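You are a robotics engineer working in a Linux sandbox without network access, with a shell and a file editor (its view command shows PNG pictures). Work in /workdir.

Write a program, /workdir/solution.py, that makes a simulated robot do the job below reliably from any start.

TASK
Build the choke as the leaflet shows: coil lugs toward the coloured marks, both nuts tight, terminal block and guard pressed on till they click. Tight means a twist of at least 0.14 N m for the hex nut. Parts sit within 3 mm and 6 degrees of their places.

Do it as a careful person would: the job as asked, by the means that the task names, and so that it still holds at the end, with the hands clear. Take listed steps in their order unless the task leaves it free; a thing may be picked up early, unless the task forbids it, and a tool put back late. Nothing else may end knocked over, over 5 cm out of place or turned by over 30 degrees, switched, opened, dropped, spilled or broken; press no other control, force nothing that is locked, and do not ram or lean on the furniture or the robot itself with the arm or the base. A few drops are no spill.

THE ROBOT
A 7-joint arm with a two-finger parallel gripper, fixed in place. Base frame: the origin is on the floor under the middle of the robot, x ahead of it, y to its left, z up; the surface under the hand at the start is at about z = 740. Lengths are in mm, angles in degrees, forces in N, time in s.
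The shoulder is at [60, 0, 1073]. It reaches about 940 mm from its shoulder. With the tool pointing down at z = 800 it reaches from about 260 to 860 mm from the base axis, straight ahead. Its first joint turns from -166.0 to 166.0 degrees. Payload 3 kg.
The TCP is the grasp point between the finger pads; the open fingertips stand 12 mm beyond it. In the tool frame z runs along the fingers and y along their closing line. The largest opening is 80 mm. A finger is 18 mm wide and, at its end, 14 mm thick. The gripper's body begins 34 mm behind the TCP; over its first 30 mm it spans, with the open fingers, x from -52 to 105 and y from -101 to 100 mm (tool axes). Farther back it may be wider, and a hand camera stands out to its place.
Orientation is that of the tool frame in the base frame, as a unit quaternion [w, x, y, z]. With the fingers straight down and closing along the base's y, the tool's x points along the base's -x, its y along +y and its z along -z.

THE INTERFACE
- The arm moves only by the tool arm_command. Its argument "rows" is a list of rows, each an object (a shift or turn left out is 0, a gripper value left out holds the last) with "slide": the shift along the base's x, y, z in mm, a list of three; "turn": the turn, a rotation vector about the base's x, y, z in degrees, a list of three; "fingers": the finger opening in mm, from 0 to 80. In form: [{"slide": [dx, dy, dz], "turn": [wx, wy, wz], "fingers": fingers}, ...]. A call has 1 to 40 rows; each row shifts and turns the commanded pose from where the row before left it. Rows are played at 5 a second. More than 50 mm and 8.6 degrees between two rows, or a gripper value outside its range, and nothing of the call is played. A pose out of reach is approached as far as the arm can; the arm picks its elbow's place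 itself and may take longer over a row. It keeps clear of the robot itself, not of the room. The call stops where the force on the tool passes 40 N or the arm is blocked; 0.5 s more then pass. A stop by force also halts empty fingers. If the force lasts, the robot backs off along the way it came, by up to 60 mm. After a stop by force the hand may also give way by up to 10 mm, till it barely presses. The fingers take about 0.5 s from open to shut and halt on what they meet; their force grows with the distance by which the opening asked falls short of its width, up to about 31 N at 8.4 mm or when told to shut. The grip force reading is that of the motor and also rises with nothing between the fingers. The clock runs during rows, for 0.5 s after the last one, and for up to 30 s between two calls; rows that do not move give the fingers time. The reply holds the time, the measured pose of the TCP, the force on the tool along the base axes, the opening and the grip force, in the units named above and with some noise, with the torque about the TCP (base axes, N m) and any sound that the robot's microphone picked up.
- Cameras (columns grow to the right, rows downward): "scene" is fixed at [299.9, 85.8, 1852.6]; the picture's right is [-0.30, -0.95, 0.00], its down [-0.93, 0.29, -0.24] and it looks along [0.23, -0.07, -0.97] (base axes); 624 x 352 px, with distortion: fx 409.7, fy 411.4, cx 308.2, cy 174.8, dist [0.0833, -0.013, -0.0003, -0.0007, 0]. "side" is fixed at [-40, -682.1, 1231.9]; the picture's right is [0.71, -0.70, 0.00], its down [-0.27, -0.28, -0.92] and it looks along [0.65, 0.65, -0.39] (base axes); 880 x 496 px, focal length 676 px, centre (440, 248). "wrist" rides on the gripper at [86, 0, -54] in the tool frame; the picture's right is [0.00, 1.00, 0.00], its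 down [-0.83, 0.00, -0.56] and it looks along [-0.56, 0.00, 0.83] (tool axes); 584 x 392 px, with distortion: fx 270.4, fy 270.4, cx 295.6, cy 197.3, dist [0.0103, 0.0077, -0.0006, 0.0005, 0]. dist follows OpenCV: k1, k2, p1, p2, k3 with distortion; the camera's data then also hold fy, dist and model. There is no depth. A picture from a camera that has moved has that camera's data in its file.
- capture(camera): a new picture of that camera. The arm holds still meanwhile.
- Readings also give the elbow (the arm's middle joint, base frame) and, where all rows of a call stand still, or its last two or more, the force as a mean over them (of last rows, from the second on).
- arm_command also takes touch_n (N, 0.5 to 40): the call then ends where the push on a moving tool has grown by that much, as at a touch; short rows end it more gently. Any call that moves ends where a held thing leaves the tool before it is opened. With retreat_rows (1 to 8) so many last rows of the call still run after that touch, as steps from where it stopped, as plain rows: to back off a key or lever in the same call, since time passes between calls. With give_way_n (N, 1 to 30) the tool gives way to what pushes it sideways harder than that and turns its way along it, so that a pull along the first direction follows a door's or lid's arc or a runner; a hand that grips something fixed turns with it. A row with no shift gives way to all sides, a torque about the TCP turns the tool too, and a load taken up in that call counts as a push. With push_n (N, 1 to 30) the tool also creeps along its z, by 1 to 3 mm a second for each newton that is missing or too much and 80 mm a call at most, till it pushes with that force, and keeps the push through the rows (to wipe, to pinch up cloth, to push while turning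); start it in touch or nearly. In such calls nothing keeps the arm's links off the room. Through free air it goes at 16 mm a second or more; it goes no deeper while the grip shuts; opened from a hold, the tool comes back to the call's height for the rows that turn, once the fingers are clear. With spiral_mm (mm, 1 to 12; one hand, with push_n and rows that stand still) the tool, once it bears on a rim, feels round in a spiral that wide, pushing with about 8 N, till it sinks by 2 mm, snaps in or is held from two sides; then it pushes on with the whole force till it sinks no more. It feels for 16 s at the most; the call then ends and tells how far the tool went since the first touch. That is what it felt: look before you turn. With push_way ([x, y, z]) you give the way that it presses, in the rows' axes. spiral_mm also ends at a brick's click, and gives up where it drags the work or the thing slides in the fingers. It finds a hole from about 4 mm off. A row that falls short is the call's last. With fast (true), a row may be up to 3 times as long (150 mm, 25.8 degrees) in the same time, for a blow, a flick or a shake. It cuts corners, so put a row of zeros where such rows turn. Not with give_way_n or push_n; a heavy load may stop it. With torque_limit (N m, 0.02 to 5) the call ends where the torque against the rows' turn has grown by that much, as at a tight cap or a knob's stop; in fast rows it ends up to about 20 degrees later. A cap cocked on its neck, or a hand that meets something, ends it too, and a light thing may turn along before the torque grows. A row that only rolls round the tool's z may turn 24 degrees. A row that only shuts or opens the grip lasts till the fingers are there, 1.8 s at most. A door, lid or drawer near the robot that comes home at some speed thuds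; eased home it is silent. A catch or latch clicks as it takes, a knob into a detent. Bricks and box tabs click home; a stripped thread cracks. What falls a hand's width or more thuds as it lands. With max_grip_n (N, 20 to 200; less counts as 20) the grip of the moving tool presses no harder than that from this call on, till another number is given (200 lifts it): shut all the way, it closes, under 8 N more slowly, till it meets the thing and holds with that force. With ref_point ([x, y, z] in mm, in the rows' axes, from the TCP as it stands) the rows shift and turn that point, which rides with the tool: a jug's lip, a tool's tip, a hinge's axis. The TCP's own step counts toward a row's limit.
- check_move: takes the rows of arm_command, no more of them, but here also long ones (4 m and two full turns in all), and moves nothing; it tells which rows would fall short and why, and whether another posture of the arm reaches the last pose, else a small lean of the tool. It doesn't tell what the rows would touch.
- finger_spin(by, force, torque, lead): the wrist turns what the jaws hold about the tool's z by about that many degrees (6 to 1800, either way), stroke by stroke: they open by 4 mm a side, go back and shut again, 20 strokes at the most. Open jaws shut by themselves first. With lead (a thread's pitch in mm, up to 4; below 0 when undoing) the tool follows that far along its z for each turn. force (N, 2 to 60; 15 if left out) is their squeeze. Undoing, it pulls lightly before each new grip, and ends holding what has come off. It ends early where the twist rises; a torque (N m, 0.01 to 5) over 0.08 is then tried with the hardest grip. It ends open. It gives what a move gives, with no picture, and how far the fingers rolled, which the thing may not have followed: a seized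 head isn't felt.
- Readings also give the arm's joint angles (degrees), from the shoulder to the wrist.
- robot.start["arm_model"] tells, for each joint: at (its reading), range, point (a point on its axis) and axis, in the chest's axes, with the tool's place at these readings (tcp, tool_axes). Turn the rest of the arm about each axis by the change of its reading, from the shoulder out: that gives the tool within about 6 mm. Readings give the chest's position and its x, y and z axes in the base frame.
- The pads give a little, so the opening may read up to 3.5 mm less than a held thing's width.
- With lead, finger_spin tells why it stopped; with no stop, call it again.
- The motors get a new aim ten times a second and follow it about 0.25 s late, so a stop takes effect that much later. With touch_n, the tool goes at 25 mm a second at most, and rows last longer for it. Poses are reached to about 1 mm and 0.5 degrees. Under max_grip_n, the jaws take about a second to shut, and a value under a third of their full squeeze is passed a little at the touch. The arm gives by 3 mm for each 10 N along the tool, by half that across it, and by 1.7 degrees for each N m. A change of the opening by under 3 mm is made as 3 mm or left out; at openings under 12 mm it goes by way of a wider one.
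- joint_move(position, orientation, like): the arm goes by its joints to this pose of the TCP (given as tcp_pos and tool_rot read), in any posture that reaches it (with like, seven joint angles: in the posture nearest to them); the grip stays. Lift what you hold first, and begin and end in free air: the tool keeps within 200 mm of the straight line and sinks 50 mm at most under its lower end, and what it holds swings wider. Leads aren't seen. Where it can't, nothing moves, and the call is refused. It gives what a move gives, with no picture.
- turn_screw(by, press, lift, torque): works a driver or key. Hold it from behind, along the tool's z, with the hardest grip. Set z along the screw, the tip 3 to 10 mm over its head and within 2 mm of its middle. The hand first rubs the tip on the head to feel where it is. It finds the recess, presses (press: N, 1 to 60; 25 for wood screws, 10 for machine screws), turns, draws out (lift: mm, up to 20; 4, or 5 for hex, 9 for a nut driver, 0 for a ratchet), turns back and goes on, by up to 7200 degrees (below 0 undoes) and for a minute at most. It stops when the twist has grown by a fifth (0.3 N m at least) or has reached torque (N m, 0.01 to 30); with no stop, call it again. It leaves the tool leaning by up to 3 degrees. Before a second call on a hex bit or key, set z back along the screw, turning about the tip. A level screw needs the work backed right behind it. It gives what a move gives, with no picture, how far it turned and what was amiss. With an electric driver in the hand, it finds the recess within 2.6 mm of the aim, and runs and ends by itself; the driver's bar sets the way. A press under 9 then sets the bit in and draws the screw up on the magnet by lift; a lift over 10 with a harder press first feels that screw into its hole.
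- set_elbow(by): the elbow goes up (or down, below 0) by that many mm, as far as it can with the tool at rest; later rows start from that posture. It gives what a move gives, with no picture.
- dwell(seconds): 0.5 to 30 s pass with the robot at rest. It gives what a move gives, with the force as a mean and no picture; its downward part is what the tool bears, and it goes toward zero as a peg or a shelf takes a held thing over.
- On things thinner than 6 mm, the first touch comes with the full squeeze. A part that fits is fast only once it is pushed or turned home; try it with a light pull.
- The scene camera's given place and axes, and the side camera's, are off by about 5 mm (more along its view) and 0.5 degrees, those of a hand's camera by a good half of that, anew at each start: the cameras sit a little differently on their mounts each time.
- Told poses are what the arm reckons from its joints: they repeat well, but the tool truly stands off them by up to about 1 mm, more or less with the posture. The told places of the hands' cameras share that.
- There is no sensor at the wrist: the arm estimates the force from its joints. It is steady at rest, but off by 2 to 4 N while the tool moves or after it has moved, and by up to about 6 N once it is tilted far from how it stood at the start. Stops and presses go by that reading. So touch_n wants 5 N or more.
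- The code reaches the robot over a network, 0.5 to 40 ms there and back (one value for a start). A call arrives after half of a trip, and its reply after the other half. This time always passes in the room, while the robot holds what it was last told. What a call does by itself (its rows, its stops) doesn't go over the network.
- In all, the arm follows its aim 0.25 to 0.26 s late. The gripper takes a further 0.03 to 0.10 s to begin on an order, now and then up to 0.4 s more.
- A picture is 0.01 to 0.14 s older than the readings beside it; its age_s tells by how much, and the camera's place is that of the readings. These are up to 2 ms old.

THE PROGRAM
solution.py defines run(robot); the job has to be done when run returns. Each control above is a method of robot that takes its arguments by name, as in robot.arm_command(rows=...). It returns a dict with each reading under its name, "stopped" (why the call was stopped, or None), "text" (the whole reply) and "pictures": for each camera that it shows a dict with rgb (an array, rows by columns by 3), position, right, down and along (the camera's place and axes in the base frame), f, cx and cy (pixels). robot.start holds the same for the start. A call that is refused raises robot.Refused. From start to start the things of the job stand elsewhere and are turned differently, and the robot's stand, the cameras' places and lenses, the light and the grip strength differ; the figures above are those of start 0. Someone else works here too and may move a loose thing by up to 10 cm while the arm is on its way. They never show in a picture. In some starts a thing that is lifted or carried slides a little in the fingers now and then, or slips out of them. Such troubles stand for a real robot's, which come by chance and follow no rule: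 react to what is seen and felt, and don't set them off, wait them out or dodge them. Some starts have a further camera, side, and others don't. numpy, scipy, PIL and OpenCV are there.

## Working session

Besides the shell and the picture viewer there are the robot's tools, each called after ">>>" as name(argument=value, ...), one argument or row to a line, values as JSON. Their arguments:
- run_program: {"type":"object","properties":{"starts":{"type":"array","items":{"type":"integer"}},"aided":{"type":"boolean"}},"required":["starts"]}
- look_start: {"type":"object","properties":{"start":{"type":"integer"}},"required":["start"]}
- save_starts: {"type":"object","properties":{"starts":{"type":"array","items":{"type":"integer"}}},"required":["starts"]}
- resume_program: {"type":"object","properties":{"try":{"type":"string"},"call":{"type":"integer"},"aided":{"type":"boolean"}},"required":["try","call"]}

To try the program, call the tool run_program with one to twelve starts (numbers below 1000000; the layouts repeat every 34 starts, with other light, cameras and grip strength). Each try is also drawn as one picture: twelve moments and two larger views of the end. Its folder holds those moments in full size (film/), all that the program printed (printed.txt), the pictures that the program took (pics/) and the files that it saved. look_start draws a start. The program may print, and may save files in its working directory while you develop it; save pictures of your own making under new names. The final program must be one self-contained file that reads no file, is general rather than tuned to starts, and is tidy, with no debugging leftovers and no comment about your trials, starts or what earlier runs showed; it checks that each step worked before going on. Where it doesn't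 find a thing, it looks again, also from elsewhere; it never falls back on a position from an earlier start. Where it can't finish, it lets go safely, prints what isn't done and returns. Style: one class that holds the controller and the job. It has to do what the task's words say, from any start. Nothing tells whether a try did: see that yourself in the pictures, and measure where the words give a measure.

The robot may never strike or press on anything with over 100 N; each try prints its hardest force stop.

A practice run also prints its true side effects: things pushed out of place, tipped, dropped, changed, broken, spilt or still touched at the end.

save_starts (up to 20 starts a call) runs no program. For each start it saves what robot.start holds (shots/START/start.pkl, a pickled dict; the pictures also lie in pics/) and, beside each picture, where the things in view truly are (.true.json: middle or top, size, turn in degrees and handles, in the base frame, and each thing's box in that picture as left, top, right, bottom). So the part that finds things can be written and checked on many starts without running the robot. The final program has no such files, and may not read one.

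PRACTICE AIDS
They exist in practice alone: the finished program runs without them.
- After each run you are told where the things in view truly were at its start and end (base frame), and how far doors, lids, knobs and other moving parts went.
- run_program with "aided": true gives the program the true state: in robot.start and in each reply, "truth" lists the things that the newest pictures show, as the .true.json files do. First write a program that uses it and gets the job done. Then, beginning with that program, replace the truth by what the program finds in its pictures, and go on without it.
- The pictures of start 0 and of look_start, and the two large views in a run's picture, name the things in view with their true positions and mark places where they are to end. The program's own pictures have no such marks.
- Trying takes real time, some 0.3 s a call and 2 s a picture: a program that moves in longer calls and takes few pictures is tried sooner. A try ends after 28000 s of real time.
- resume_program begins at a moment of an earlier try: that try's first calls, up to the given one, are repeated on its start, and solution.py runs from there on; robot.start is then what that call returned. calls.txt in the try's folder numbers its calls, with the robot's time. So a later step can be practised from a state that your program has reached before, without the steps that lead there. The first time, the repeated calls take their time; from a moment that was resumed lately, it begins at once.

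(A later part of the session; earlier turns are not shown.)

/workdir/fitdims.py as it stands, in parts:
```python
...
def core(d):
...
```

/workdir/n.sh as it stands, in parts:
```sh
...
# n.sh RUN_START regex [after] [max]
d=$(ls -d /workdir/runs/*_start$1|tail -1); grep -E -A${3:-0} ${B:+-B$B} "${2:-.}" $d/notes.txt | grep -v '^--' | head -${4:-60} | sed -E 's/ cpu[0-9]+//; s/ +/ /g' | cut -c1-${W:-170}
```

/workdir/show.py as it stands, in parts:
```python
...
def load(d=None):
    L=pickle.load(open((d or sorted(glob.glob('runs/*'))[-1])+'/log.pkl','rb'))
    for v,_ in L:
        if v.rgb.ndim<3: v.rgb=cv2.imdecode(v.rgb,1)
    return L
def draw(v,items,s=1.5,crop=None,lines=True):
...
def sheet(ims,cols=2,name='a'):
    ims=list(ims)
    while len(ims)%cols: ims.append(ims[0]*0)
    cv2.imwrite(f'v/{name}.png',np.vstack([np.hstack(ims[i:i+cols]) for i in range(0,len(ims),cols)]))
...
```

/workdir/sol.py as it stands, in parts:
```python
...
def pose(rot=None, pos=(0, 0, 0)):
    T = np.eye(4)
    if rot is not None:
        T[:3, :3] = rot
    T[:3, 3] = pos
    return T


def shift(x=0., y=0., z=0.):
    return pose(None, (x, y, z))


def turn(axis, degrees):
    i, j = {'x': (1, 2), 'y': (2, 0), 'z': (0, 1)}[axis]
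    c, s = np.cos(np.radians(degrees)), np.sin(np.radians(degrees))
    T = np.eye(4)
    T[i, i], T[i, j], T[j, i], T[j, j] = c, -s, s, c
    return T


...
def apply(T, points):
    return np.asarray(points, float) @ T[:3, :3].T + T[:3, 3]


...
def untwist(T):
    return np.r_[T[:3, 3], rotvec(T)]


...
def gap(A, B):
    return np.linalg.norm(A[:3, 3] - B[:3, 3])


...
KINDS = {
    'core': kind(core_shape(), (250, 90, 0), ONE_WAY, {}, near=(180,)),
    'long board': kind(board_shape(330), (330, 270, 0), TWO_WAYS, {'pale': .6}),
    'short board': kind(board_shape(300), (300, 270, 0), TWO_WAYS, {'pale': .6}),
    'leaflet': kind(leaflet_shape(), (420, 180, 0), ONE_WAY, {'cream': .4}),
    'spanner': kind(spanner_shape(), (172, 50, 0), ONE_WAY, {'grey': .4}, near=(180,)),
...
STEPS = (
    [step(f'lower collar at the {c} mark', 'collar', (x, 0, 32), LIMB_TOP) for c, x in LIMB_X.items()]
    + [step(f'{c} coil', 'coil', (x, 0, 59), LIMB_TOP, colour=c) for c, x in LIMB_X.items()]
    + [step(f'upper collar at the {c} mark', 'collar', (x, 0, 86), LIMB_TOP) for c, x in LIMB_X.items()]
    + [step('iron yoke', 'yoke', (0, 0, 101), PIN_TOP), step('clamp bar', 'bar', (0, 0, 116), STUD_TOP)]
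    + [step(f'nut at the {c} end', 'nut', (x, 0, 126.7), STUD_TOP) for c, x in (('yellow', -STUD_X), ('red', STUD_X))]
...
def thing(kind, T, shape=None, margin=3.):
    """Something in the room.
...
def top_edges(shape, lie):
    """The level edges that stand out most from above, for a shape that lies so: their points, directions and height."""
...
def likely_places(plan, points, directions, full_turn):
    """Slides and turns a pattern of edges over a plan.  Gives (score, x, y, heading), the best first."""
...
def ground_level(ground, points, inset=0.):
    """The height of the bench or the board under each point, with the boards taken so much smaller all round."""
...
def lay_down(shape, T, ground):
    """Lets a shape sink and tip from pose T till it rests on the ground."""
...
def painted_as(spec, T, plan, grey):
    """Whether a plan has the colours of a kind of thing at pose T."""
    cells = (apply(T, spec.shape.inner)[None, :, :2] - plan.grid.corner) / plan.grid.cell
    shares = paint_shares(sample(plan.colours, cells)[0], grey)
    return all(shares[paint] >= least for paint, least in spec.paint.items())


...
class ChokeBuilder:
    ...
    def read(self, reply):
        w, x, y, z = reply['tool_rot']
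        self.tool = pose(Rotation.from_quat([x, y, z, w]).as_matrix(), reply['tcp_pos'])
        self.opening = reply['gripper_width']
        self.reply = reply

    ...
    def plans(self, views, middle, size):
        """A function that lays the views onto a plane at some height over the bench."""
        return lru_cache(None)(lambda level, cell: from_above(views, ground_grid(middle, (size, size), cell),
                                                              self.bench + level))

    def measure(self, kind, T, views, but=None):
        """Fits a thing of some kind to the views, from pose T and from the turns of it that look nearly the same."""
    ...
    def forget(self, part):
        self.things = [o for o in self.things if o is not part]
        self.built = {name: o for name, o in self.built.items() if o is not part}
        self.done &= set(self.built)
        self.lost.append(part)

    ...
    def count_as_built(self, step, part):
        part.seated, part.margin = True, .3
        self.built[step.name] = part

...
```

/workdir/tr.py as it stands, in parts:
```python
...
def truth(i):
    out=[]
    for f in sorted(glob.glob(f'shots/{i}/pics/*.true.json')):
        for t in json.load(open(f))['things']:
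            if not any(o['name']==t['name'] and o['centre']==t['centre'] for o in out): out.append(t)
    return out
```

```bash
cd /workdir && sed -n 100,209p src/d_search.py; cat > rp.py <<'E'
"""offline replay helper: b=at(dir,i) gives a builder with the world as believed at view i"""
import pickle,sol,dev
from sol import *
from show import load,draw,sheet,crop
class Fake:
    class Refused(Exception): pass
    start=pickle.load(open('/workdir/shots/0/start.pkl','rb')); n=0
class Off(dev.Dev):
    def note(self,*w): print(*map(dev.fmt,w))
_L={}
def at(d,i):
    L=_L[d]=_L.get(d) or load('runs/'+d); b=Off(Fake()); S=list(pickle.load(open(f'runs/{d}/states.pkl','rb')).values())
    b.grey,b.mount=S[0]['grey'],S[0]['mount']; b.L=L
    for k,T,h in L[i][1]:
        o=thing(k,T,margin={'core':2.,'leaflet':8.}.get(k,.6 if 'board' in k else 3.)); (b.boards if 'board' in k else b.things).append(o)
        if k=='core': b.core=o
    for o in b.things:
        for s in STEPS:
            if s.kind==o.kind and gap(o.pose,b.core.pose@s.seat)<3: b.count_as_built(s,o); o.colour=s.colour
    b.aim=b.tool=L[i][0].tool; b.V=[v for v,_ in L]
    return b
E
cat > x.py <<'E'
from rp import *
for d,i in (('024_start37',92),('024_start47',171),('024_start47',177)):
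    b=at(d,i); part=next(o for o in b.things if o.kind=='bar'); b.forget(part); views=[b.V[i]]
    plan_at=b.plans(views,part.pose[:3,3],240+2*part.shape.radius)
    print(d,i,untwist(part.pose))
    for lie in KINDS['bar'].lies:
        points,directions,level=top_edges(part.shape,lie); rest=-apply(lie,part.shape.corners)[:,2].min()
        plan=plan_at(8*round((level+rest+4)/8),2)
        print(' lie',lie[2,:3],level+rest,[np.round(p,2) for p in likely_places(plan,points,directions,180)[:3]])
        for score,x,y,a in likely_places(plan,points,directions,180)[:3]:
            T=lay_down(part.shape,shift(x,y,ground_level(b.ground,np.array([[x,y,0]]))[0]+rest)@turn('z',a)@lie,b.ground)
            o=b.measure('bar',T,views); print('   ',untwist(T)[:3],'->',untwist(o.pose),round(o.share,2),round(o.proof,2),painted_as(KINDS['bar'],T,plan,b.grey))
E
python x.py
```

```text
def shows_marks(views, core, grey):
    """Whether the coloured marks are where a core has them, rather than on the other side of its plate."""
    contrasts = [np.subtract(*(hues_at(views, apply(core.pose @ shift(x, y), MARK), [core], grey)[colour] for y in (0, 74)))
                 for colour, x in LIMB_X.items()]
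    return np.median(contrasts) > .12


def ground_level(ground, points, inset=0.):
    """The height of the bench or the board under each point, with the boards taken so much smaller all round."""
    levels = np.zeros(len(points))
    for o in ground:
        over = (np.abs(apply(inv(o.pose), points)[:, :2]) < o.shape.high[:2] - inset).all(1)
        levels[over] = np.maximum(levels[over], o.pose[2, 3] + o.shape.high[2])
    return levels


def lay_down(shape, T, ground):
    """Lets a shape sink and tip from pose T till it rests on the ground."""
    points = apply(T, shape.frame)
    arms = points - T[:3, 3]
    z, a, b = linprog((1, 0, 0), -np.c_[np.ones(len(arms)), arms[:, :2]], arms[:, 2] - ground_level(ground, points),
                      bounds=[(None, None), (-.35, .35), (-.35, .35)]).x
    return pose(rotation(np.degrees([b, -a, 0])) @ T[:3, :3], (*T[:2, 3], z))


def fit_part(shape, T, views, ground, others):
    """Fits a loose part as resting on the ground, or in any pose if that suits the views much better."""
    free = fit(shape, T, views, (6, 4, 2.5, 1.5), LOOSE, others)
    points = apply(free.pose, shape.frame)
    sunk = (ground_level(ground, points, 3) - points[:, 2]).max() > 3
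    free.proof -= (.45 if sunk else .2) * abs(free.proof)
    fits = [free]
    for start in (T, free.pose):
        for reaches in ((6, 4), (2.5, 1.5)):
            found = fit(shape, lay_down(shape, start, ground), views, reaches, RESTING, others)
            start = found.pose
        fits.append(found)
        if found.share > .7:
            break
    return max(fits, key=lambda f: f.proof)


def sight_lines(spec):
    """Directions, in its own frame, from which a kind of thing looks different."""
    z, a = np.linspace(-.995, .995, 180), 2.4 * np.arange(180)
    lines = np.c_[np.sqrt(1 - z * z) * np.cos(a), np.sqrt(1 - z * z) * np.sin(a), z]
    like = np.array([(S @ turn('z', a))[:3, :3] for S in spec.alike for a in (0, *spec.near)])
    rank = (like @ lines.T).transpose(2, 0, 1) @ (.2, .5, 1)
    return lines[rank[:, 0] > rank.max(1) - .02]


def likely_poses(spec, view, middle, known, grey):
    """Poses of any tilt round a point in which a kind of thing would explain edges that no known thing does.

    Gives (score, pose), the best first.
    """
    upright = shift(*middle) @ pose(rotation(swing(view.camera[:3, 3] - middle, UP))) @ shift(*-middle)
    turned = SimpleNamespace(**{**vars(view), 'camera': upright @ view.camera, 'tool': upright @ view.tool})
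    eye, cell = turned.camera[:3, 3], 2 if spec.shape.radius < 60 else 3
    explained = apply(upright, np.concatenate([apply(o.pose, seen_edges(view, o.shape, o.pose, [
        q for q in known if q is not o])[0]) for o in known]))
    found = []
    for z in middle[2] + np.array([-65, -25, 15, 55, 95]):
        plan = from_above([turned], ground_grid(middle, (230 + spec.shape.radius,) * 2, cell), z)
        cells = (eye + (explained - eye) * ((z - eye[2]) / (explained[:, 2:] - eye[2])))[:, :2] - plan.grid.corner
        mask = np.ones(plan.edges.shape, np.float32)
        for x, y in np.round(cells / cell).astype(int):
            cv2.circle(mask, (int(x), int(y)), 1, .25, -1)
        plan.edges *= mask
        for line in sight_lines(spec):
            lie = pose(rotation(swing(line, UP)))
            seen = ~hidden(spec.shape, 1e4 * line, spec.shape.points, -.3) & (np.abs(spec.shape.directions @ line) < .9)
            points, directions = (apply(lie, v[seen])[:, :2] for v in (spec.shape.points, spec.shape.directions))
            for score, x, y, a in likely_places(plan, points @ (1, 1j), unit(directions) @ (1, 1j), 360)[:4]:
                T = pose(rotation(swing(UP, eye - (x, y, z))), (x, y, z)) @ turn('z', a) @ lie
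                if painted_as(spec, T, plan, grey):
                    found.append((score, inv(upright) @ T))
    return sorted(found, key=lambda lead: -lead[0])


def painted_as(spec, T, plan, grey):
    """Whether a plan has the colours of a kind of thing at pose T."""
    cells = (apply(T, spec.shape.inner)[None, :, :2] - plan.grid.corner) / plan.grid.cell
    shares = paint_shares(sample(plan.colours, cells)[0], grey)
    return all(shares[paint] >= least for paint, least in spec.paint.items())


def best_views(views, shape, T, count, least=.15, others=()):
    """The nearest of the views that show at least a certain share of a shape."""
    points = apply(T, shape.inner[::max(1, len(shape.inner) // 20)])
    shares = [in_sight(view, points, others).mean() for view in views]
    order = sorted(range(len(views)), key=lambda k: gap(views[k].camera, T) / (shares[k] + .01))
    return [views[k] for k in order if shares[k] > least][:count]


def upward(part):
    """The axis of a part, in its own frame, that points up most nearly."""
    axes = np.r_[np.eye(3), -np.eye(3)]
    if part.kind == 'nut':
        axes = np.array([UP, -UP] + [T[:3, 1] for T in turns('z', 6)])
    return axes[(axes @ part.pose[2, :3]).argmax()]


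def flips_needed(kind, up):
    """How many quarter turns in the fingers it takes to bring a part upright when that axis of it points up."""
    if any(S[:3, 2] @ up > .9 for S in KINDS[kind].alike):
        return 0
    return 1 if any(abs(np.cross(up, UP) @ line) > .9 for line, _, _ in KINDS[kind].grips) else 2
024_start37 92 [811.62 319.25 744.     0.     0.   150.62]
 lie [0. 0. 1.] 8.1 [array([  0.7 , 817.62, 311.25, 151.58]), array([  0.51, 865.62, 285.25, 151.58]), array([  0.51, 769.62, 337.25, 151.58])]
    [817.62 311.25 744.  ] -> [818.09 311.25 746.48  -1.21  -1.29 152.1 ] 0.32 0.02 True
    [865.62 285.25 744.  ] -> [864.54 288.91 744.78   8.74 -12.69 154.59] 0.44 0.01 True
    [769.62 337.25 744.  ] -> [770.85 337.63 744.03  -0.06   0.02 153.12] 0.2 -0.0 True
 lie [0. 1. 0.] 23.6 [array([  0.8 , 815.62, 291.25, 151.2 ]), array([  0.8 , 797.62, 301.25, 151.2 ]), array([  0.46, 727.62, 487.25, 139.2 ])]
    [815.62 291.25 756.52] -> [814.49 292.63 753.11  50.59 165.05  32.05] 0.44 0.02 True
    [797.62 301.25 756.89] -> [799.21 300.82 756.17  35.5  132.02  94.58] 0.32 0.0 True
    [727.62 487.25 751.8 ] -> [727.87 488.24 748.83  39.61 110.36 101.67] 0.41 0.0 False
 lie [ 0.  0. -1.] 13.999999999999998 [array([  0.79, 821.62, 309.25, 151.58]), array([  0.53, 885.62, 273.25, 151.58]), array([  0.52, 749.62, 349.25, 151.58])]
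    [821.62 309.25 750.  ] -> [822.99 310.   749.2   46.2  173.48  -0.96] 0.73 0.28 True
    [885.62 273.25 750.  ] -> [886.47 274.12 749.18  46.1  173.65  -0.57] 0.63 0.04 True
    [749.62 349.25 750.  ] -> [ 754.18  348.96  749.2   -45.41 -173.71    0.39] 0.45 0.0 True
024_start47 171 [800.53 367.15 744.    -0.    -0.   145.67]
 lie [0. 0. 1.] 8.1 [array([  0.67, 796.53, 369.15, 139.74]), array([  0.51, 840.53, 333.15, 139.74]), array([  0.5 , 756.53, 403.15, 139.74])]
    [796.53 369.15 744.  ] -> [796.51 368.73 749.43  -0.42 -13.76 141.3 ] 0.31 0.01 True
    [840.53 333.15 744.  ] -> [837.87 334.22 751.26  -3.77 -19.71 140.65] 0.37 0.01 True
    [756.53 403.15 744.  ] -> [755.8  402.26 750.87  -9.24 -19.49 138.55] 0.34 0.0 True
 lie [0. 1. 0.] 23.6 [array([  0.82, 792.53, 347.15, 141.6 ]), array([  0.81, 776.53, 359.15, 141.6 ]), array([  0.45, 740.53, 355.15, 136.8 ])]
    [792.53 347.15 751.8 ] -> [791.14 347.2  751.75  37.54 104.64 104.44] 0.35 0.01 True
    [776.53 359.15 751.8 ] -> [776.24 359.41 751.81  37.51 104.68 104.42] 0.34 0.01 True
    [740.53 355.15 759.77] -> [742.2  356.   758.29  32.95  84.42 115.4 ] 0.25 -0.0 False
 lie [ 0.  0. -1.] 13.999999999999998 [array([  0.8 , 802.53, 363.15, 139.74]), array([  0.52, 858.53, 317.15, 139.74]), array([  0.52, 756.53, 357.15, 137.37])]
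    [802.53 363.15 750.  ] -> [803.16 365.51 749.93  60.84 169.23  -0.22] 0.67 0.18 True
    [858.53 317.15 750.  ] -> [861.76 317.59 749.67  60.73 169.4    0.04] 0.45 0.01 True
    [756.53 357.15 750.46] -> [754.3  361.16 752.18  60.67 154.45  27.99] 0.57 0.01 False
024_start47 177 [792.25 363.81 744.     0.     0.   138.06]
 lie [0. 0. 1.] 8.1 [array([  0.65, 786.25, 355.81, 142.11]), array([  0.52, 830.25, 319.81, 139.74]), array([  0.51, 744.25, 389.81, 142.11])]
    [786.25 355.81 744.  ] -> [791.19 355.97 743.7   -0.36  -0.02 142.15] 0.32 0.03 True
    [830.25 319.81 744.  ] -> [834.82 322.49 744.41  -0.14  -0.98 140.93] 0.48 0.01 True
    [744.25 389.81 744.  ] -> [745.93 389.75 743.94  -0.19  -0.04 143.19] 0.18 -0.0 True
 lie [0. 1. 0.] 23.6 [array([  0.81, 780.25, 335.81, 141.6 ]), array([  0.8 , 762.25, 349.81, 141.6 ]), array([  0.45, 786.25, 367.81, 141.6 ])]
    [780.25 335.81 755.85] -> [760.6  354.83 749.72  39.86 115.17  58.84] 0.52 0.0 True
    [762.25 349.81 756.15] -> [762.9  352.42 750.57  59.87 156.49  36.05] 0.54 0.01 True
    [786.25 367.81 751.8 ] -> [786.55 368.65 751.79  37.21 104.58 104.62] 0.3 0.0 False
 lie [ 0.  0. -1.] 13.999999999999998 [array([  0.77, 784.25, 357.81, 139.74]), array([  0.59, 766.25, 343.81, 139.74]), array([  0.52, 726.25, 403.81, 142.11])]
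    [784.25 357.81 750.  ] -> [785.55 358.26 749.65  60.4  169.47  -0.32] 0.67 0.18 True
    [766.25 343.81 750.58] -> [748.21 362.02 745.84  73.81 144.25 -25.03] 0.53 0.0 False
    [726.25 403.81 750.  ] -> [ 730.54  403.12  749.55  -59.93 -169.46    0.04] 0.47 0.02 True
```

```bash
cd /workdir && cat src/b_parts.py
```

```text
# ---------------------------------------------------------------- the parts and the hand

LIMB_X = {'yellow': -62., 'green': 0., 'red': 62.}
STUD_X, STUD_TOP, LIMB_TOP, PIN_TOP = 105., 137., 90., 99.
THREAD_PITCH, THREAD_START = 1.25, 7.6  # a nut slides freely till it is so far over its seat
TIGHT = .18  # N m, with a reserve
BOARD_TOP = 8.


def core_shape():
    """The origin lies on the bench under the middle limb; the marks are on the side of -y."""
    solids = [prism(rect(0, 0, 250, 90), 0, 5.8), prism(rect(0, 0, 146, 24), 6, 27.5)]
    solids += [prism(rect(0, side * 13.4, 166, 2.8), 6, 24.5) for side in (-1, 1)]
    lines, posts = loop(rect(0, 0, 248.5, 88.7), 5.8), []
    for x in LIMB_X.values():
        solids.append(prism(rect(x, 0, 22, 24), 27.5, LIMB_TOP - .6))
        lines += cage(solids[-1]) + loop(rect(x, -37, 36, 14.9), 5.8)
    for side in (-1, 1):
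        solids += [prism(ngon(side * STUD_X, 0, 4), 6, STUD_TOP - .3), prism(ngon(side * 62, 0, 3), 89, PIN_TOP - .6)]
        lines += loop(ngon(side * STUD_X, 0, 3.1, 10), STUD_TOP - .3) + loop(ngon(side * 62, 0, 2.9), PIN_TOP - .6)
        posts += [(side * STUD_X, 0, 3.9, 16, STUD_TOP - 4), (side * 62, 0, 3, LIMB_TOP + 1, PIN_TOP - 2)]
    return make_shape(solids, lines, posts)


def collar_shape():
    walls = [rect(side * 18.3, 0, 13.4, 52) for side in (-1, 1)] + [rect(0, side * 19.3, 50, 13.4) for side in (-1, 1)]
    lines = cage(prism(rect(0, 0, 50, 52), -3.9, 3.9)) + cage(prism(rect(0, 0, 23, 25), -3.9, 3.9))
    return make_shape([prism(wall, -4, 4) for wall in walls], lines, spacing=2.5)


def coil_shape():
    """The lugs stand out toward -y, under the top flange."""
    flange = rect(0, 0, 48.2, 50.2)
    lugs = [rect(side * 12, -29, 7.2, 10) for side in (-1, 1)]
    solids = [prism(flange, 21.5, 23), prism(flange, -23, -21.5), prism(rect(0, 0, 45, 47), -21.5, 21.5)]
    lines = loop(flange, 23) + loop(rect(0, 0, 22.7, 24.7), 23) + loop(flange, -22)
    return make_shape(solids + [prism(lug, 17.6, 18.6) for lug in lugs],
                      lines + [edge for lug in lugs for edge in loop(lug, 18.6)], spacing=2.5)


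def yoke_shape():
    body = prism(rect(0, 0, 145.6, 23.7), -10.9, 10.9)
    holes = [edge for x in (-62, 62) for z in (-11, 11) for edge in loop(ngon(x, 0, 3.6, 12), z)]
    return make_shape([body], cage(body) + holes)


def bar_shape():
    body = prism(rect(0, 0, 235.5, 23.6), -4, 4)
    pegs = [ngon(x, 0, 3, 10) for x in (-28, 28)]
    lines = cage(body) + [edge for peg in pegs for z in (4.1, 10) for edge in loop(peg, z)]
    lines += [edge for x in (-28, 28) for edge in loop(ngon(x, 0, 2.1, 10), 11)]
    lines += [edge for x in (-STUD_X, STUD_X) for z in (-4, 4) for edge in loop(ngon(x, 0, 4.75, 16), z)]
    return make_shape([body] + [prism(peg, 4, 10) for peg in pegs], lines, [(x, 0, 3, 5, 9) for x in (-28, 28)])


def nut_shape():
    """Two of its flats face along y."""
    body = prism(ngon(0, 0, 7.5, 6), -6, 6)
    bore = ngon(0, 0, 4.2, 16)
    return make_shape([body], cage(body) + loop(bore, -6) + loop(bore, 6), spacing=1.6)


def block_shape():
    solids = [prism(rect(0, 0, 90, 32), -7, 7)] + [prism(rect(x, 0, 3, 25.8), 7, 17) for x in (-40, -13.5, 13.5, 40)]
    lines = [edge for s in solids for edge in cage(s)]
    for x in (-27, 0, 27):
        lines += loop(rect(x, 0, 12.4, 24.3), 8.4)
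        solids += [prism(ngon(x, y, 4.2), 7, 12) for y in (-6, 6)]
    return make_shape(solids, lines)


def guard_shape():
    return make_shape([prism(rect(0, 0, 89.9, 33), -7.4, 7.4)])


def board_shape(length):
    return make_shape([prism(rect(0, 0, length, 270), 0, BOARD_TOP)], loop(rect(0, 0, length, 270), BOARD_TOP), spacing=8.)


def spanner_shape():
    """The spanner on its two rests."""
    shank, ring = rect(0, 0, 125, 12), ngon(73, 0, 10.5, 12)
    rests = [prism(rect(x, 0, 8, 50), 0, 16) for x in (-40, 40)]
    solids = [prism(shank, 0, 22), prism(ring, 0, 25), prism(ngon(-77, 0, 16), 0, 24)]
    return make_shape(rests + solids, [e for rest in rests for e in cage(rest)] + loop(shank, 21)[::2] + loop(ring, 23))


def leaflet_shape():
    """The leaflet leans back, toward +y, from the line of its foot."""
    sheet = apply(turn('x', -30), prism(rect(0, 2, 420, 4), 0, 324)) + 3 * UP
    foot = prism(rect(0, 90, 420, 180), 0, 3)
    return make_shape([sheet, foot], [(sheet[a], sheet[b]) for a, b in ((0, 1), (0, 4), (1, 5))], spacing=8.)


def turns(axis, count):
    return [turn(axis, k * 360 / count) for k in range(count)]


def both_ways_up(poses):
    return poses + [T @ turn('x', 180) for T in poses]


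def kind(shape, size, alike, paint, grips=(), count=1, lies=(), near=()):
    """size: of its main body; alike: the turns that leave it the same; paint: the least share of each colour on it;
    grips: (closing line, width, where); lies: the turns, other than upright, in which it can lie still;
    near: the turns about its z after which it looks nearly the same."""
    return SimpleNamespace(shape=shape, half=np.array(size) / 2, alike=alike, paint=paint, count=count, near=near,
                           lies=[np.eye(4)] + [turn(*lie) for lie in lies],
                           grips=[(np.array(line, float), width, np.array(at, float)) for line, width, at in grips])


X, Y, Z, MIDDLE = (1, 0, 0), (0, 1, 0), (0, 0, 1), (0, 0, 0)
ONE_WAY, TWO_WAYS, FOUR_WAYS = [np.eye(4)], turns('z', 2), both_ways_up(turns('z', 2))
ON_SIDE, ON_END, UPSIDE_DOWN = ('x', 90), ('y', 90), ('x', 180)
KINDS = {
    'core': kind(core_shape(), (250, 90, 0), ONE_WAY, {}, near=(180,)),
    'long board': kind(board_shape(330), (330, 270, 0), TWO_WAYS, {'pale': .6}),
    'short board': kind(board_shape(300), (300, 270, 0), TWO_WAYS, {'pale': .6}),
    'leaflet': kind(leaflet_shape(), (420, 180, 0), ONE_WAY, {'cream': .4}),
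    'spanner': kind(spanner_shape(), (172, 50, 0), ONE_WAY, {'grey': .4}, near=(180,)),
    'coil': kind(coil_shape(), (48, 50, 46), ONE_WAY, {'cream': .15},
                 [(Y, 59, (x, -4.5, 17)) for x in (-9, 9)] + [(X, 48, (0, 0, 14))],  # a finger would jam between the lugs
                 3, [ON_SIDE, ON_END, UPSIDE_DOWN, ('x', -90), ('y', -90)], (90, 180, 270)),
    'collar': kind(collar_shape(), (50, 52, 8), FOUR_WAYS, {'brown': .6}, [(Y, 52, MIDDLE), (X, 50, MIDDLE)], 6, near=(90,)),
    'bar': kind(bar_shape(), (236, 24, 8), TWO_WAYS, {'grey': .4}, [(Y, 24, MIDDLE)], lies=[ON_SIDE, UPSIDE_DOWN]),
    'yoke': kind(yoke_shape(), (146, 24, 22), FOUR_WAYS, {'grey': .4}, [(Y, 24, MIDDLE), (Z, 22, MIDDLE)],
                 lies=[ON_SIDE, ON_END]),
    'block': kind(block_shape(), (90, 32, 14), TWO_WAYS, {'black': .25}, [(Y, 32, MIDDLE)],
                  lies=[ON_SIDE, ON_END, UPSIDE_DOWN]),
    'guard': kind(guard_shape(), (90, 33, 15), TWO_WAYS, {'brown': .6}, [(Y, 33, MIDDLE)], lies=[ON_SIDE, ON_END]),
    'nut': kind(nut_shape(), (14, 14, 12), both_ways_up(turns('z', 6)), {'grey': .3},
                [(T[:3, axis], width, MIDDLE) for axis, width in ((1, 13), (0, 15)) for T in turns('z', 6)[:3]],
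                2, [ON_SIDE]),
}
PARTS = [name for name, spec in KINDS.items() if spec.grips]
FURNITURE = ['long board', 'short board', 'leaflet', 'spanner']
BENCH = make_shape([prism(rect(0, 0, 4000, 4000), -30, 0)], spacing=4000)
PLATE = make_shape(KINDS['core'].shape.solids[:1], spacing=8.)
WINDING = np.concatenate([along_lines(loop(rect(0, 0, 47.3, 49.5), z), 6)[0] for z in (-12, -4, 4)])
MARK = along_lines(loop(rect(0, -37, 26, 8), 6.8), 4)[0]
HUES = {'yellow': -80., 'green': -145., 'red': -5.}


def step(name, kind, seat, rim, on='core', colour=None):
    """seat: the part's place in the core's frame; rim: the height at which it meets what guides it there."""
    return SimpleNamespace(name=name, kind=kind, seat=shift(*seat), rim=rim, on=on, colour=colour)


STEPS = (
    [step(f'lower collar at the {c} mark', 'collar', (x, 0, 32), LIMB_TOP) for c, x in LIMB_X.items()]
    + [step(f'{c} coil', 'coil', (x, 0, 59), LIMB_TOP, colour=c) for c, x in LIMB_X.items()]
    + [step(f'upper collar at the {c} mark', 'collar', (x, 0, 86), LIMB_TOP) for c, x in LIMB_X.items()]
    + [step('iron yoke', 'yoke', (0, 0, 101), PIN_TOP), step('clamp bar', 'bar', (0, 0, 116), STUD_TOP)]
    + [step(f'nut at the {c} end', 'nut', (x, 0, 126.7), STUD_TOP) for c, x in (('yellow', -STUD_X), ('red', STUD_X))]
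    + [step('terminal block', 'block', (0, 0, 127), 127., on='bar'),
       step('terminal guard', 'guard', (0, 0, 141.5), 144., on='block')])

DOWN = turn('y', 180)
FINGERTIP, PAD_MIDDLE = 12., 3.
CAMERA = shift(85.4, 0, -54.4) @ turn('y', -34.27) @ turn('z', 90)
PALM = make_shape([
    taper((-34, -17, 17, -101, 100), (-62, -24, 24, -104, 102)),
    taper((-62, -24, 24, -104, 102), (-100, -31, 31, -104, 102)),
    taper((-43, -52, -24, -22, 22), (-88, -52, -24, -22, 22)),
    apply(CAMERA, prism(rect(0, 0, 26, 26), -25, 0)),
    taper((-61, 78, 90, -6, 6), (-85, 18, 30, -6, 6)),
    taper((-100, -46, 46, -90, 50), (-160, -46, 46, -90, 50)),
    prism(ngon(0, 0, 56), -285, -160)], spacing=8.)


@lru_cache(maxsize=None)
def fingers(opening):
    pieces = (taper((FINGERTIP, -9, 9, 0, 14), (-7, -9, 9, 0, 15)),
              taper((-7, -9, 9, 6, 15), (-26, -10.5, 10.5, 17, 26.5)),
              taper((-26, -10.5, 10.5, 17, 26.5), (-34, -10.5, 10.5, 0, 26.5)))
    return make_shape([(piece + (0, opening / 2, 0)) * (1, side, 1) for piece in pieces for side in (-1, 1)])


def pad_area(kind, G):
    """How much of a finger's pad bears on a part, with the tool at pose G in the part's frame."""
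    pad = [(x, 0, z) for x in np.linspace(-8, 8, 9) for z in np.linspace(-5, 11.5, 12)]
    return 2.8 * (np.abs(apply(G, pad)) <= KINDS[kind].half).all(1).sum()


def thing(kind, T, shape=None, margin=3.):
    """Something in the room.

    margin: the room that the hand leaves around it; views: close pictures of it; height: of a nut over its seat.
    """
    return SimpleNamespace(kind=kind, pose=T, shape=shape or KINDS[kind].shape, margin=margin, colour=None,
                           seated=False, views=[], height=None)
```

```bash
cd /workdir && grep -A40 -m1 'DROP nut' runs/024_start42/notes.txt | grep -v posture | sed -E 's/ cpu[0-9]+//; s/ +/ /g' | cut -c1-150 | head -24; grep -c . runs/024_start42/notes.txt; grep SETBACK runs/024_start42/notes.txt | tail -9 | cut -c1-120
```

```text
900 c510 v142 DROP nut [-164. 1. 165. -0. -0. -0.]
901 c511 v142 heard thud
901 c511 v142 SETBACK the nut slipped out of the fingers
902 c512 v142 STEP nut at the yellow end
914 c518 v145 found nut None [288.08 496.32 746.09 0.03 -0. 20.84] 0.72 0.79
924 c520 v146 inspect nut None [-0.01 -0.54 0.17 -0.05 0.04 1.31] 0.75 ((1.00 0.33) (1.00 0.33))
927 c522 v147 inspect nut None [-0.03 0.02 -0.06 -0.01 -0.06 -0.35] 0.73 ((1.00 0.63) (1.00 0.38))
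930 c524 v148 inspect nut None [ 0.06 -0.06 -0.06 0.08 0.07 0.53] 0.72 ((1.00 0.93) (1.00 0.90) (-0.00 0.25))
930 c524 v148 direct (13 0 27 3.64)
935 c526 v149 before grasp [ 0.18 0. -0.26 0.04 0.02 -0.96] 0.68
939 c530 v149 grip 12.40 35.00
941 c532 v150 in hand [ 0.36 -0.69 0.76 0.65 0.49 -0.01] 0.60
947 c533 v150 stop stopped in row 24: the held thing left the tool [512. 408.6 913.2] (0.00 0.40 1.10) [ 40. 22. 2. 113. -2. 46. -18.]
947 c533 v150 heard thud
947 c533 v150 SETBACK the nut slipped out of the fingers
948 c534 v150 STEP nut at the yellow end
960 c540 v153 fallen nut (([ 92. 284. 7. 75. 60. 61.] 0.65 0.85) ([ 91. 282. 7. 0. -0. 79.] 0.37 0.25))
973 c542 v154 inspect nut None [-0.22 -0.12 -0.01 -0.02 0.02 -7.87] 0.62 ((1.00 0.25) (1.00 0.25))
980 c544 v155 inspect nut None [ 0.01 0.01 -0.03 -0.01 -0.06 -0.27] 0.67 ((1.00 0.56) (1.00 0.56) (-0.00 0.16))
986 c546 v156 inspect nut None [-0.05 0.04 0.06 0.03 0.13 1.78] 0.65 ((1.00 0.81) (1.00 0.81) (-0.00 0.21))
986 c546 v156 direct None
986 c546 v156 move nut (15 10 29 [0. 0. 1.] [ 80.76 561.07 762.16 29.24 -4.88 8.73])
991 c548 v157 before grasp [ 0.11 0.06 0.02 -0. 0. 1.43] 0.65
996 c552 v157 grip 14.00 34.90
438
1031 c572 v161 cpu146 SETBACK the nut slipped out of the fingers
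1182 c665 v182 cpu175 SETBACK the nut lies so that the hand cannot take it
1209 c674 v185 cpu191 SETBACK the nut lies so that the hand cannot take it
1236 c683 v188 cpu206 SETBACK the nut lies so that the hand cannot take it
1262 c692 v191 cpu221 SETBACK the nut lies so that the hand cannot take it
1288 c701 v194 cpu234 SETBACK the nut lies so that the hand cannot take it
1312 c710 v197 cpu247 SETBACK the nut lies so that the hand cannot take it
1336 c719 v200 cpu260 SETBACK the nut lies so that the hand cannot take it
1361 c728 v203 cpu277 SETBACK the nut lies so that the hand cannot take it
```

```bash
cd /workdir && cat > st.py <<'E'
import glob,re,sys,collections
tot=collections.Counter(); sl=collections.Counter(); rows=[]
for d in sorted(glob.glob('runs/0[2-9]*_start*')):
    try: L=open(d+'/notes.txt').read().splitlines()
    except: continue
    n=0;k=0;last=None;inj=False;ts=[]
    for l in L:
        w=l.split()
        if len(w)<5: continue
        if w[4]=='before': last=None; pend=True; n+=1; t0=int(w[0])
        if w[4]=='grip' and last is None: last=int(w[0])
        if w[4]=='DROP': inj=True
        m=re.search(r'the (\w+) slipped',l)
        if m:
            if not inj: k+=1; sl[m[1]]+=1; ts.append(f'{m[1]}@{int(w[0])-(last or 0)}')
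            inj=False
    rows.append((d[5:],n,ts))
print(sum(r[1] for r in rows),'takes',len(rows),'runs',dict(sl))
print(' '.join(f"{r[0][:3]}_{r[0][9:]}:{','.join(r[2])}" for r in rows if r[2]))
E
python st.py
```

```text
1033 takes 60 runs {'collar': 17, 'coil': 9, 'yoke': 1, 'guard': 1, 'bar': 3, 'block': 2, 'nut': 5}
020_13:collar@13 020_27:coil@3 020_28:collar@6,collar@6 021_16:collar@10 021_17:coil@10 021_3:coil@2,collar@6,yoke@4,guard@4 022_23:collar@7 022_29:collar@1,collar@7 022_31:collar@2,bar@1 022_33:block@8 023_28:collar@6,nut@5,nut@5 023_31:collar@5 023_48:collar@5 023_56:collar@2,bar@5 024_36:coil@1,nut@4 024_38:coil@4 024_41:nut@2 024_42:collar@1,coil@5,collar@5,nut@8 024_43:coil@2,block@6 024_50:collar@4,coil@2,coil@2 024_51:collar@6,bar@1
```

```bash
cd /workdir
python - <<'E'
from show import *
A=load('runs/024_start39'); B=load('runs/024_start42')
sheet([draw(*A[i][:2],s=1) for i in (136,137,138)]+[draw(*B[i][:2],s=1) for i in (180,181,182)],3)
E
awk '$1>=1030 && $1<=1183' runs/024_start42/notes.txt | grep -v posture | sed -E 's/ cpu[0-9]+//; s/ +/ /g' | cut -c1-150 | tail -12
```

```text
1158 c650 v179 nut [ 0.18 -0.81 1.68 0.72 -0.15 -125.64] 0.77 2.16
1163 c653 v179 grip 12.40 34.90
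1168 c656 v180 nut [ 0.19 -0.86 0.97 0.03 -0.57 -7.54] 0.66 1.32
1173 c659 v180 grip 12.40 34.80
1177 c662 v181 nut [ 0.05 -0.97 0.48 0.26 -0.77 130.08] 0.63 0.55
1178 c663 v181 STEP nut at the red end
1182 c665 v182 inspect nut None [ 0.08 -0.1 -0.1 0.13 1.43 -0.07] 0.75 ((-0.00 0.36) (-0.02 0.18) (1.00 0.14))
1182 c665 v182 direct None
1182 c665 v182 move nut None
1182 c665 v182 move nut None
1182 c665 v182 push nut None
1182 c665 v182 SETBACK the nut lies so that the hand cannot take it
```

View /workdir/v/a.png

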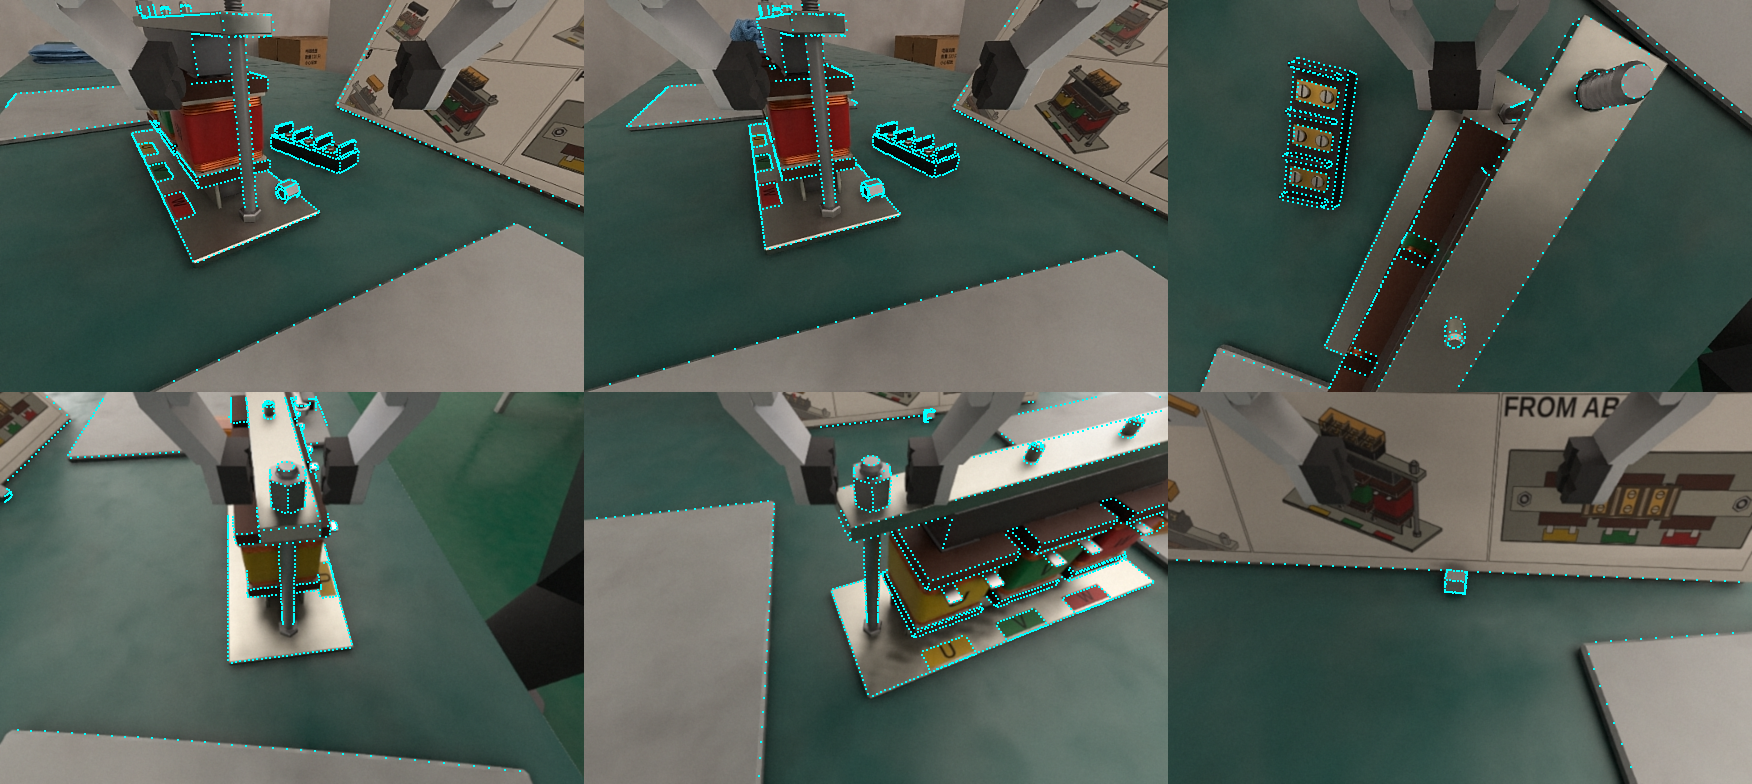

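```bash
cd /workdir && cp -r src src_024 && cat ed.py tr.py | head -40; sed -n 1,212p src/a_geometry.py | grep -E '^def |^[A-Z_, ]+ = ' | cut -c1-120 | tr '\n' ';'; python - <<'E'
import tr,numpy as np
t=tr.truth(0); print(type(t), list(t)[:30] if isinstance(t,dict) else t[0])
E
```

```text
def rep(old,new,f='f_control'):
    p=f'/workdir/src/{f}.py'; s=open(p).read()
    assert s.count(old)==1,(s.count(old),old[:80]); open(p,'w').write(s.replace(old,new))
def method(name,new,f='f_control'):
    """Replaces a whole method (or function) by new text."""
    import re
    p=f'/workdir/src/{f}.py'; s=open(p).read(); ind='    ' if f=='f_control' else ''
    m=re.search(rf'^{ind}def {name}\(.*?(?=^{ind}(?:def |@|# -----)|^def |^[A-Z]|\Z)',s,re.S|re.M); assert m,name
    tail='\n' if ind else '\n\n'
    open(p,'w').write(s[:m.start()]+(new.strip('\n')+'\n'+tail if new.strip() else '')+s[m.end():])
import json,glob,numpy as np
def truth(i):
    out=[]
    for f in sorted(glob.glob(f'shots/{i}/pics/*.true.json')):
        for t in json.load(open(f))['things']:
            if not any(o['name']==t['name'] and o['centre']==t['centre'] for o in out): out.append(t)
    return out
UP = np.array([0., 0., 1.]);def pose(rot=None, pos=(0, 0, 0)):;    T = np.eye(4);def shift(x=0., y=0., z=0.):;def turn(axis, degrees):;    T = np.eye(4);def inv(T):;def apply(T, points):;def rotation(vector):;def rotvec(R):;def twist(x):;def untwist(T):;def step_between(A, B):;def stepped(T, step):;def unit(v):;def angle(a, b):;def swing(a, b):;def heading(v):;def wrap(degrees, middle=0.):;def gap(A, B):;def level_motion(pivot, way, degrees):;def lowest_point(corners):;def rect(x, y, w, d):;def ngon(x, y, r, n=8, start=0.):;def prism(corners, z0, z1):;def taper(*levels):;def loop(corners, z):;def cage(solid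):;def along_lines(lines, spacing):;def make_shape(solids, lines=None, posts=(), spacing=3.):;def outside(shape, points):;def clearance(a, A, b, B, enough=30.):;def overlap(a, A, b, B):;def hidden(shape, eye, points, grow):;def outline(shape, eye):;<class 'list'> {'name': 'choke core', 'centre': [562.0, -36.0, 808.0], 'size': [250.0, 90.0, 137.0], 'yaw': -95.0, 'tilt': 0, 'foot_top_z': [740.0, 877.0], 'box': [275, 151, 366, 200]}
```

```bash
cd /workdir && python - <<'E'
import tr,numpy as np
az=lambda c:np.degrees(np.arctan2(c[1],c[0]-60)); D=[];R=[];G=[]
for i in range(34):
    t=tr.truth(i); c=next(o for o in t if o['name']=='choke core')['centre']
    for o in t:
        if any(k in o['name'] for k in('collar','coil','nut','bar','yoke','block','guard')):
            D.append((az(o['centre'])-az(c)+180)%360-180); R.append(np.hypot(o['centre'][0]-60,o['centre'][1])); G.append(np.hypot(*(np.subtract(o['centre'],c)[:2])))
print(np.percentile(D,[0,1,99,100]),np.percentile(R,[0,1,99,100]),np.percentile(G,[0,99,100]))
E
sed -n '/^def taper/,/^def loop/p;/^def clearance/,/^def overlap/p' src/a_geometry.py
```

```text
[-57.83673416 -51.32677134  56.97729715  66.82479665] [244.46063078 307.82017576 854.3065313  883.42968028] [ 86.76404785 553.11573487 607.32939991]
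def taper(*levels):
    """The corners of a solid between rectangles given as (z, x0, x1, y0, y1)."""
    return np.array([(x, y, z) for z, x0, x1, y0, y1 in levels
                     for x, y in ((x0, y0), (x1, y0), (x1, y1), (x0, y1))], float)


def loop(corners, z):
def clearance(a, A, b, B, enough=30.):
    """The room between shape a at pose A and shape b at pose B; below 0 where they overlap."""
    room = enough
    if gap(A, B) < a.radius + b.radius + enough:
        for shape, points in ((b, apply(inv(B) @ A, a.frame)), (a, apply(inv(A) @ B, b.frame))):
            near = ((points > shape.low - enough) & (points < shape.high + enough)).all(1)
            if near.any():
                room = min(room, outside(shape, points[near]).min())
    return room


def overlap(a, A, b, B):
```

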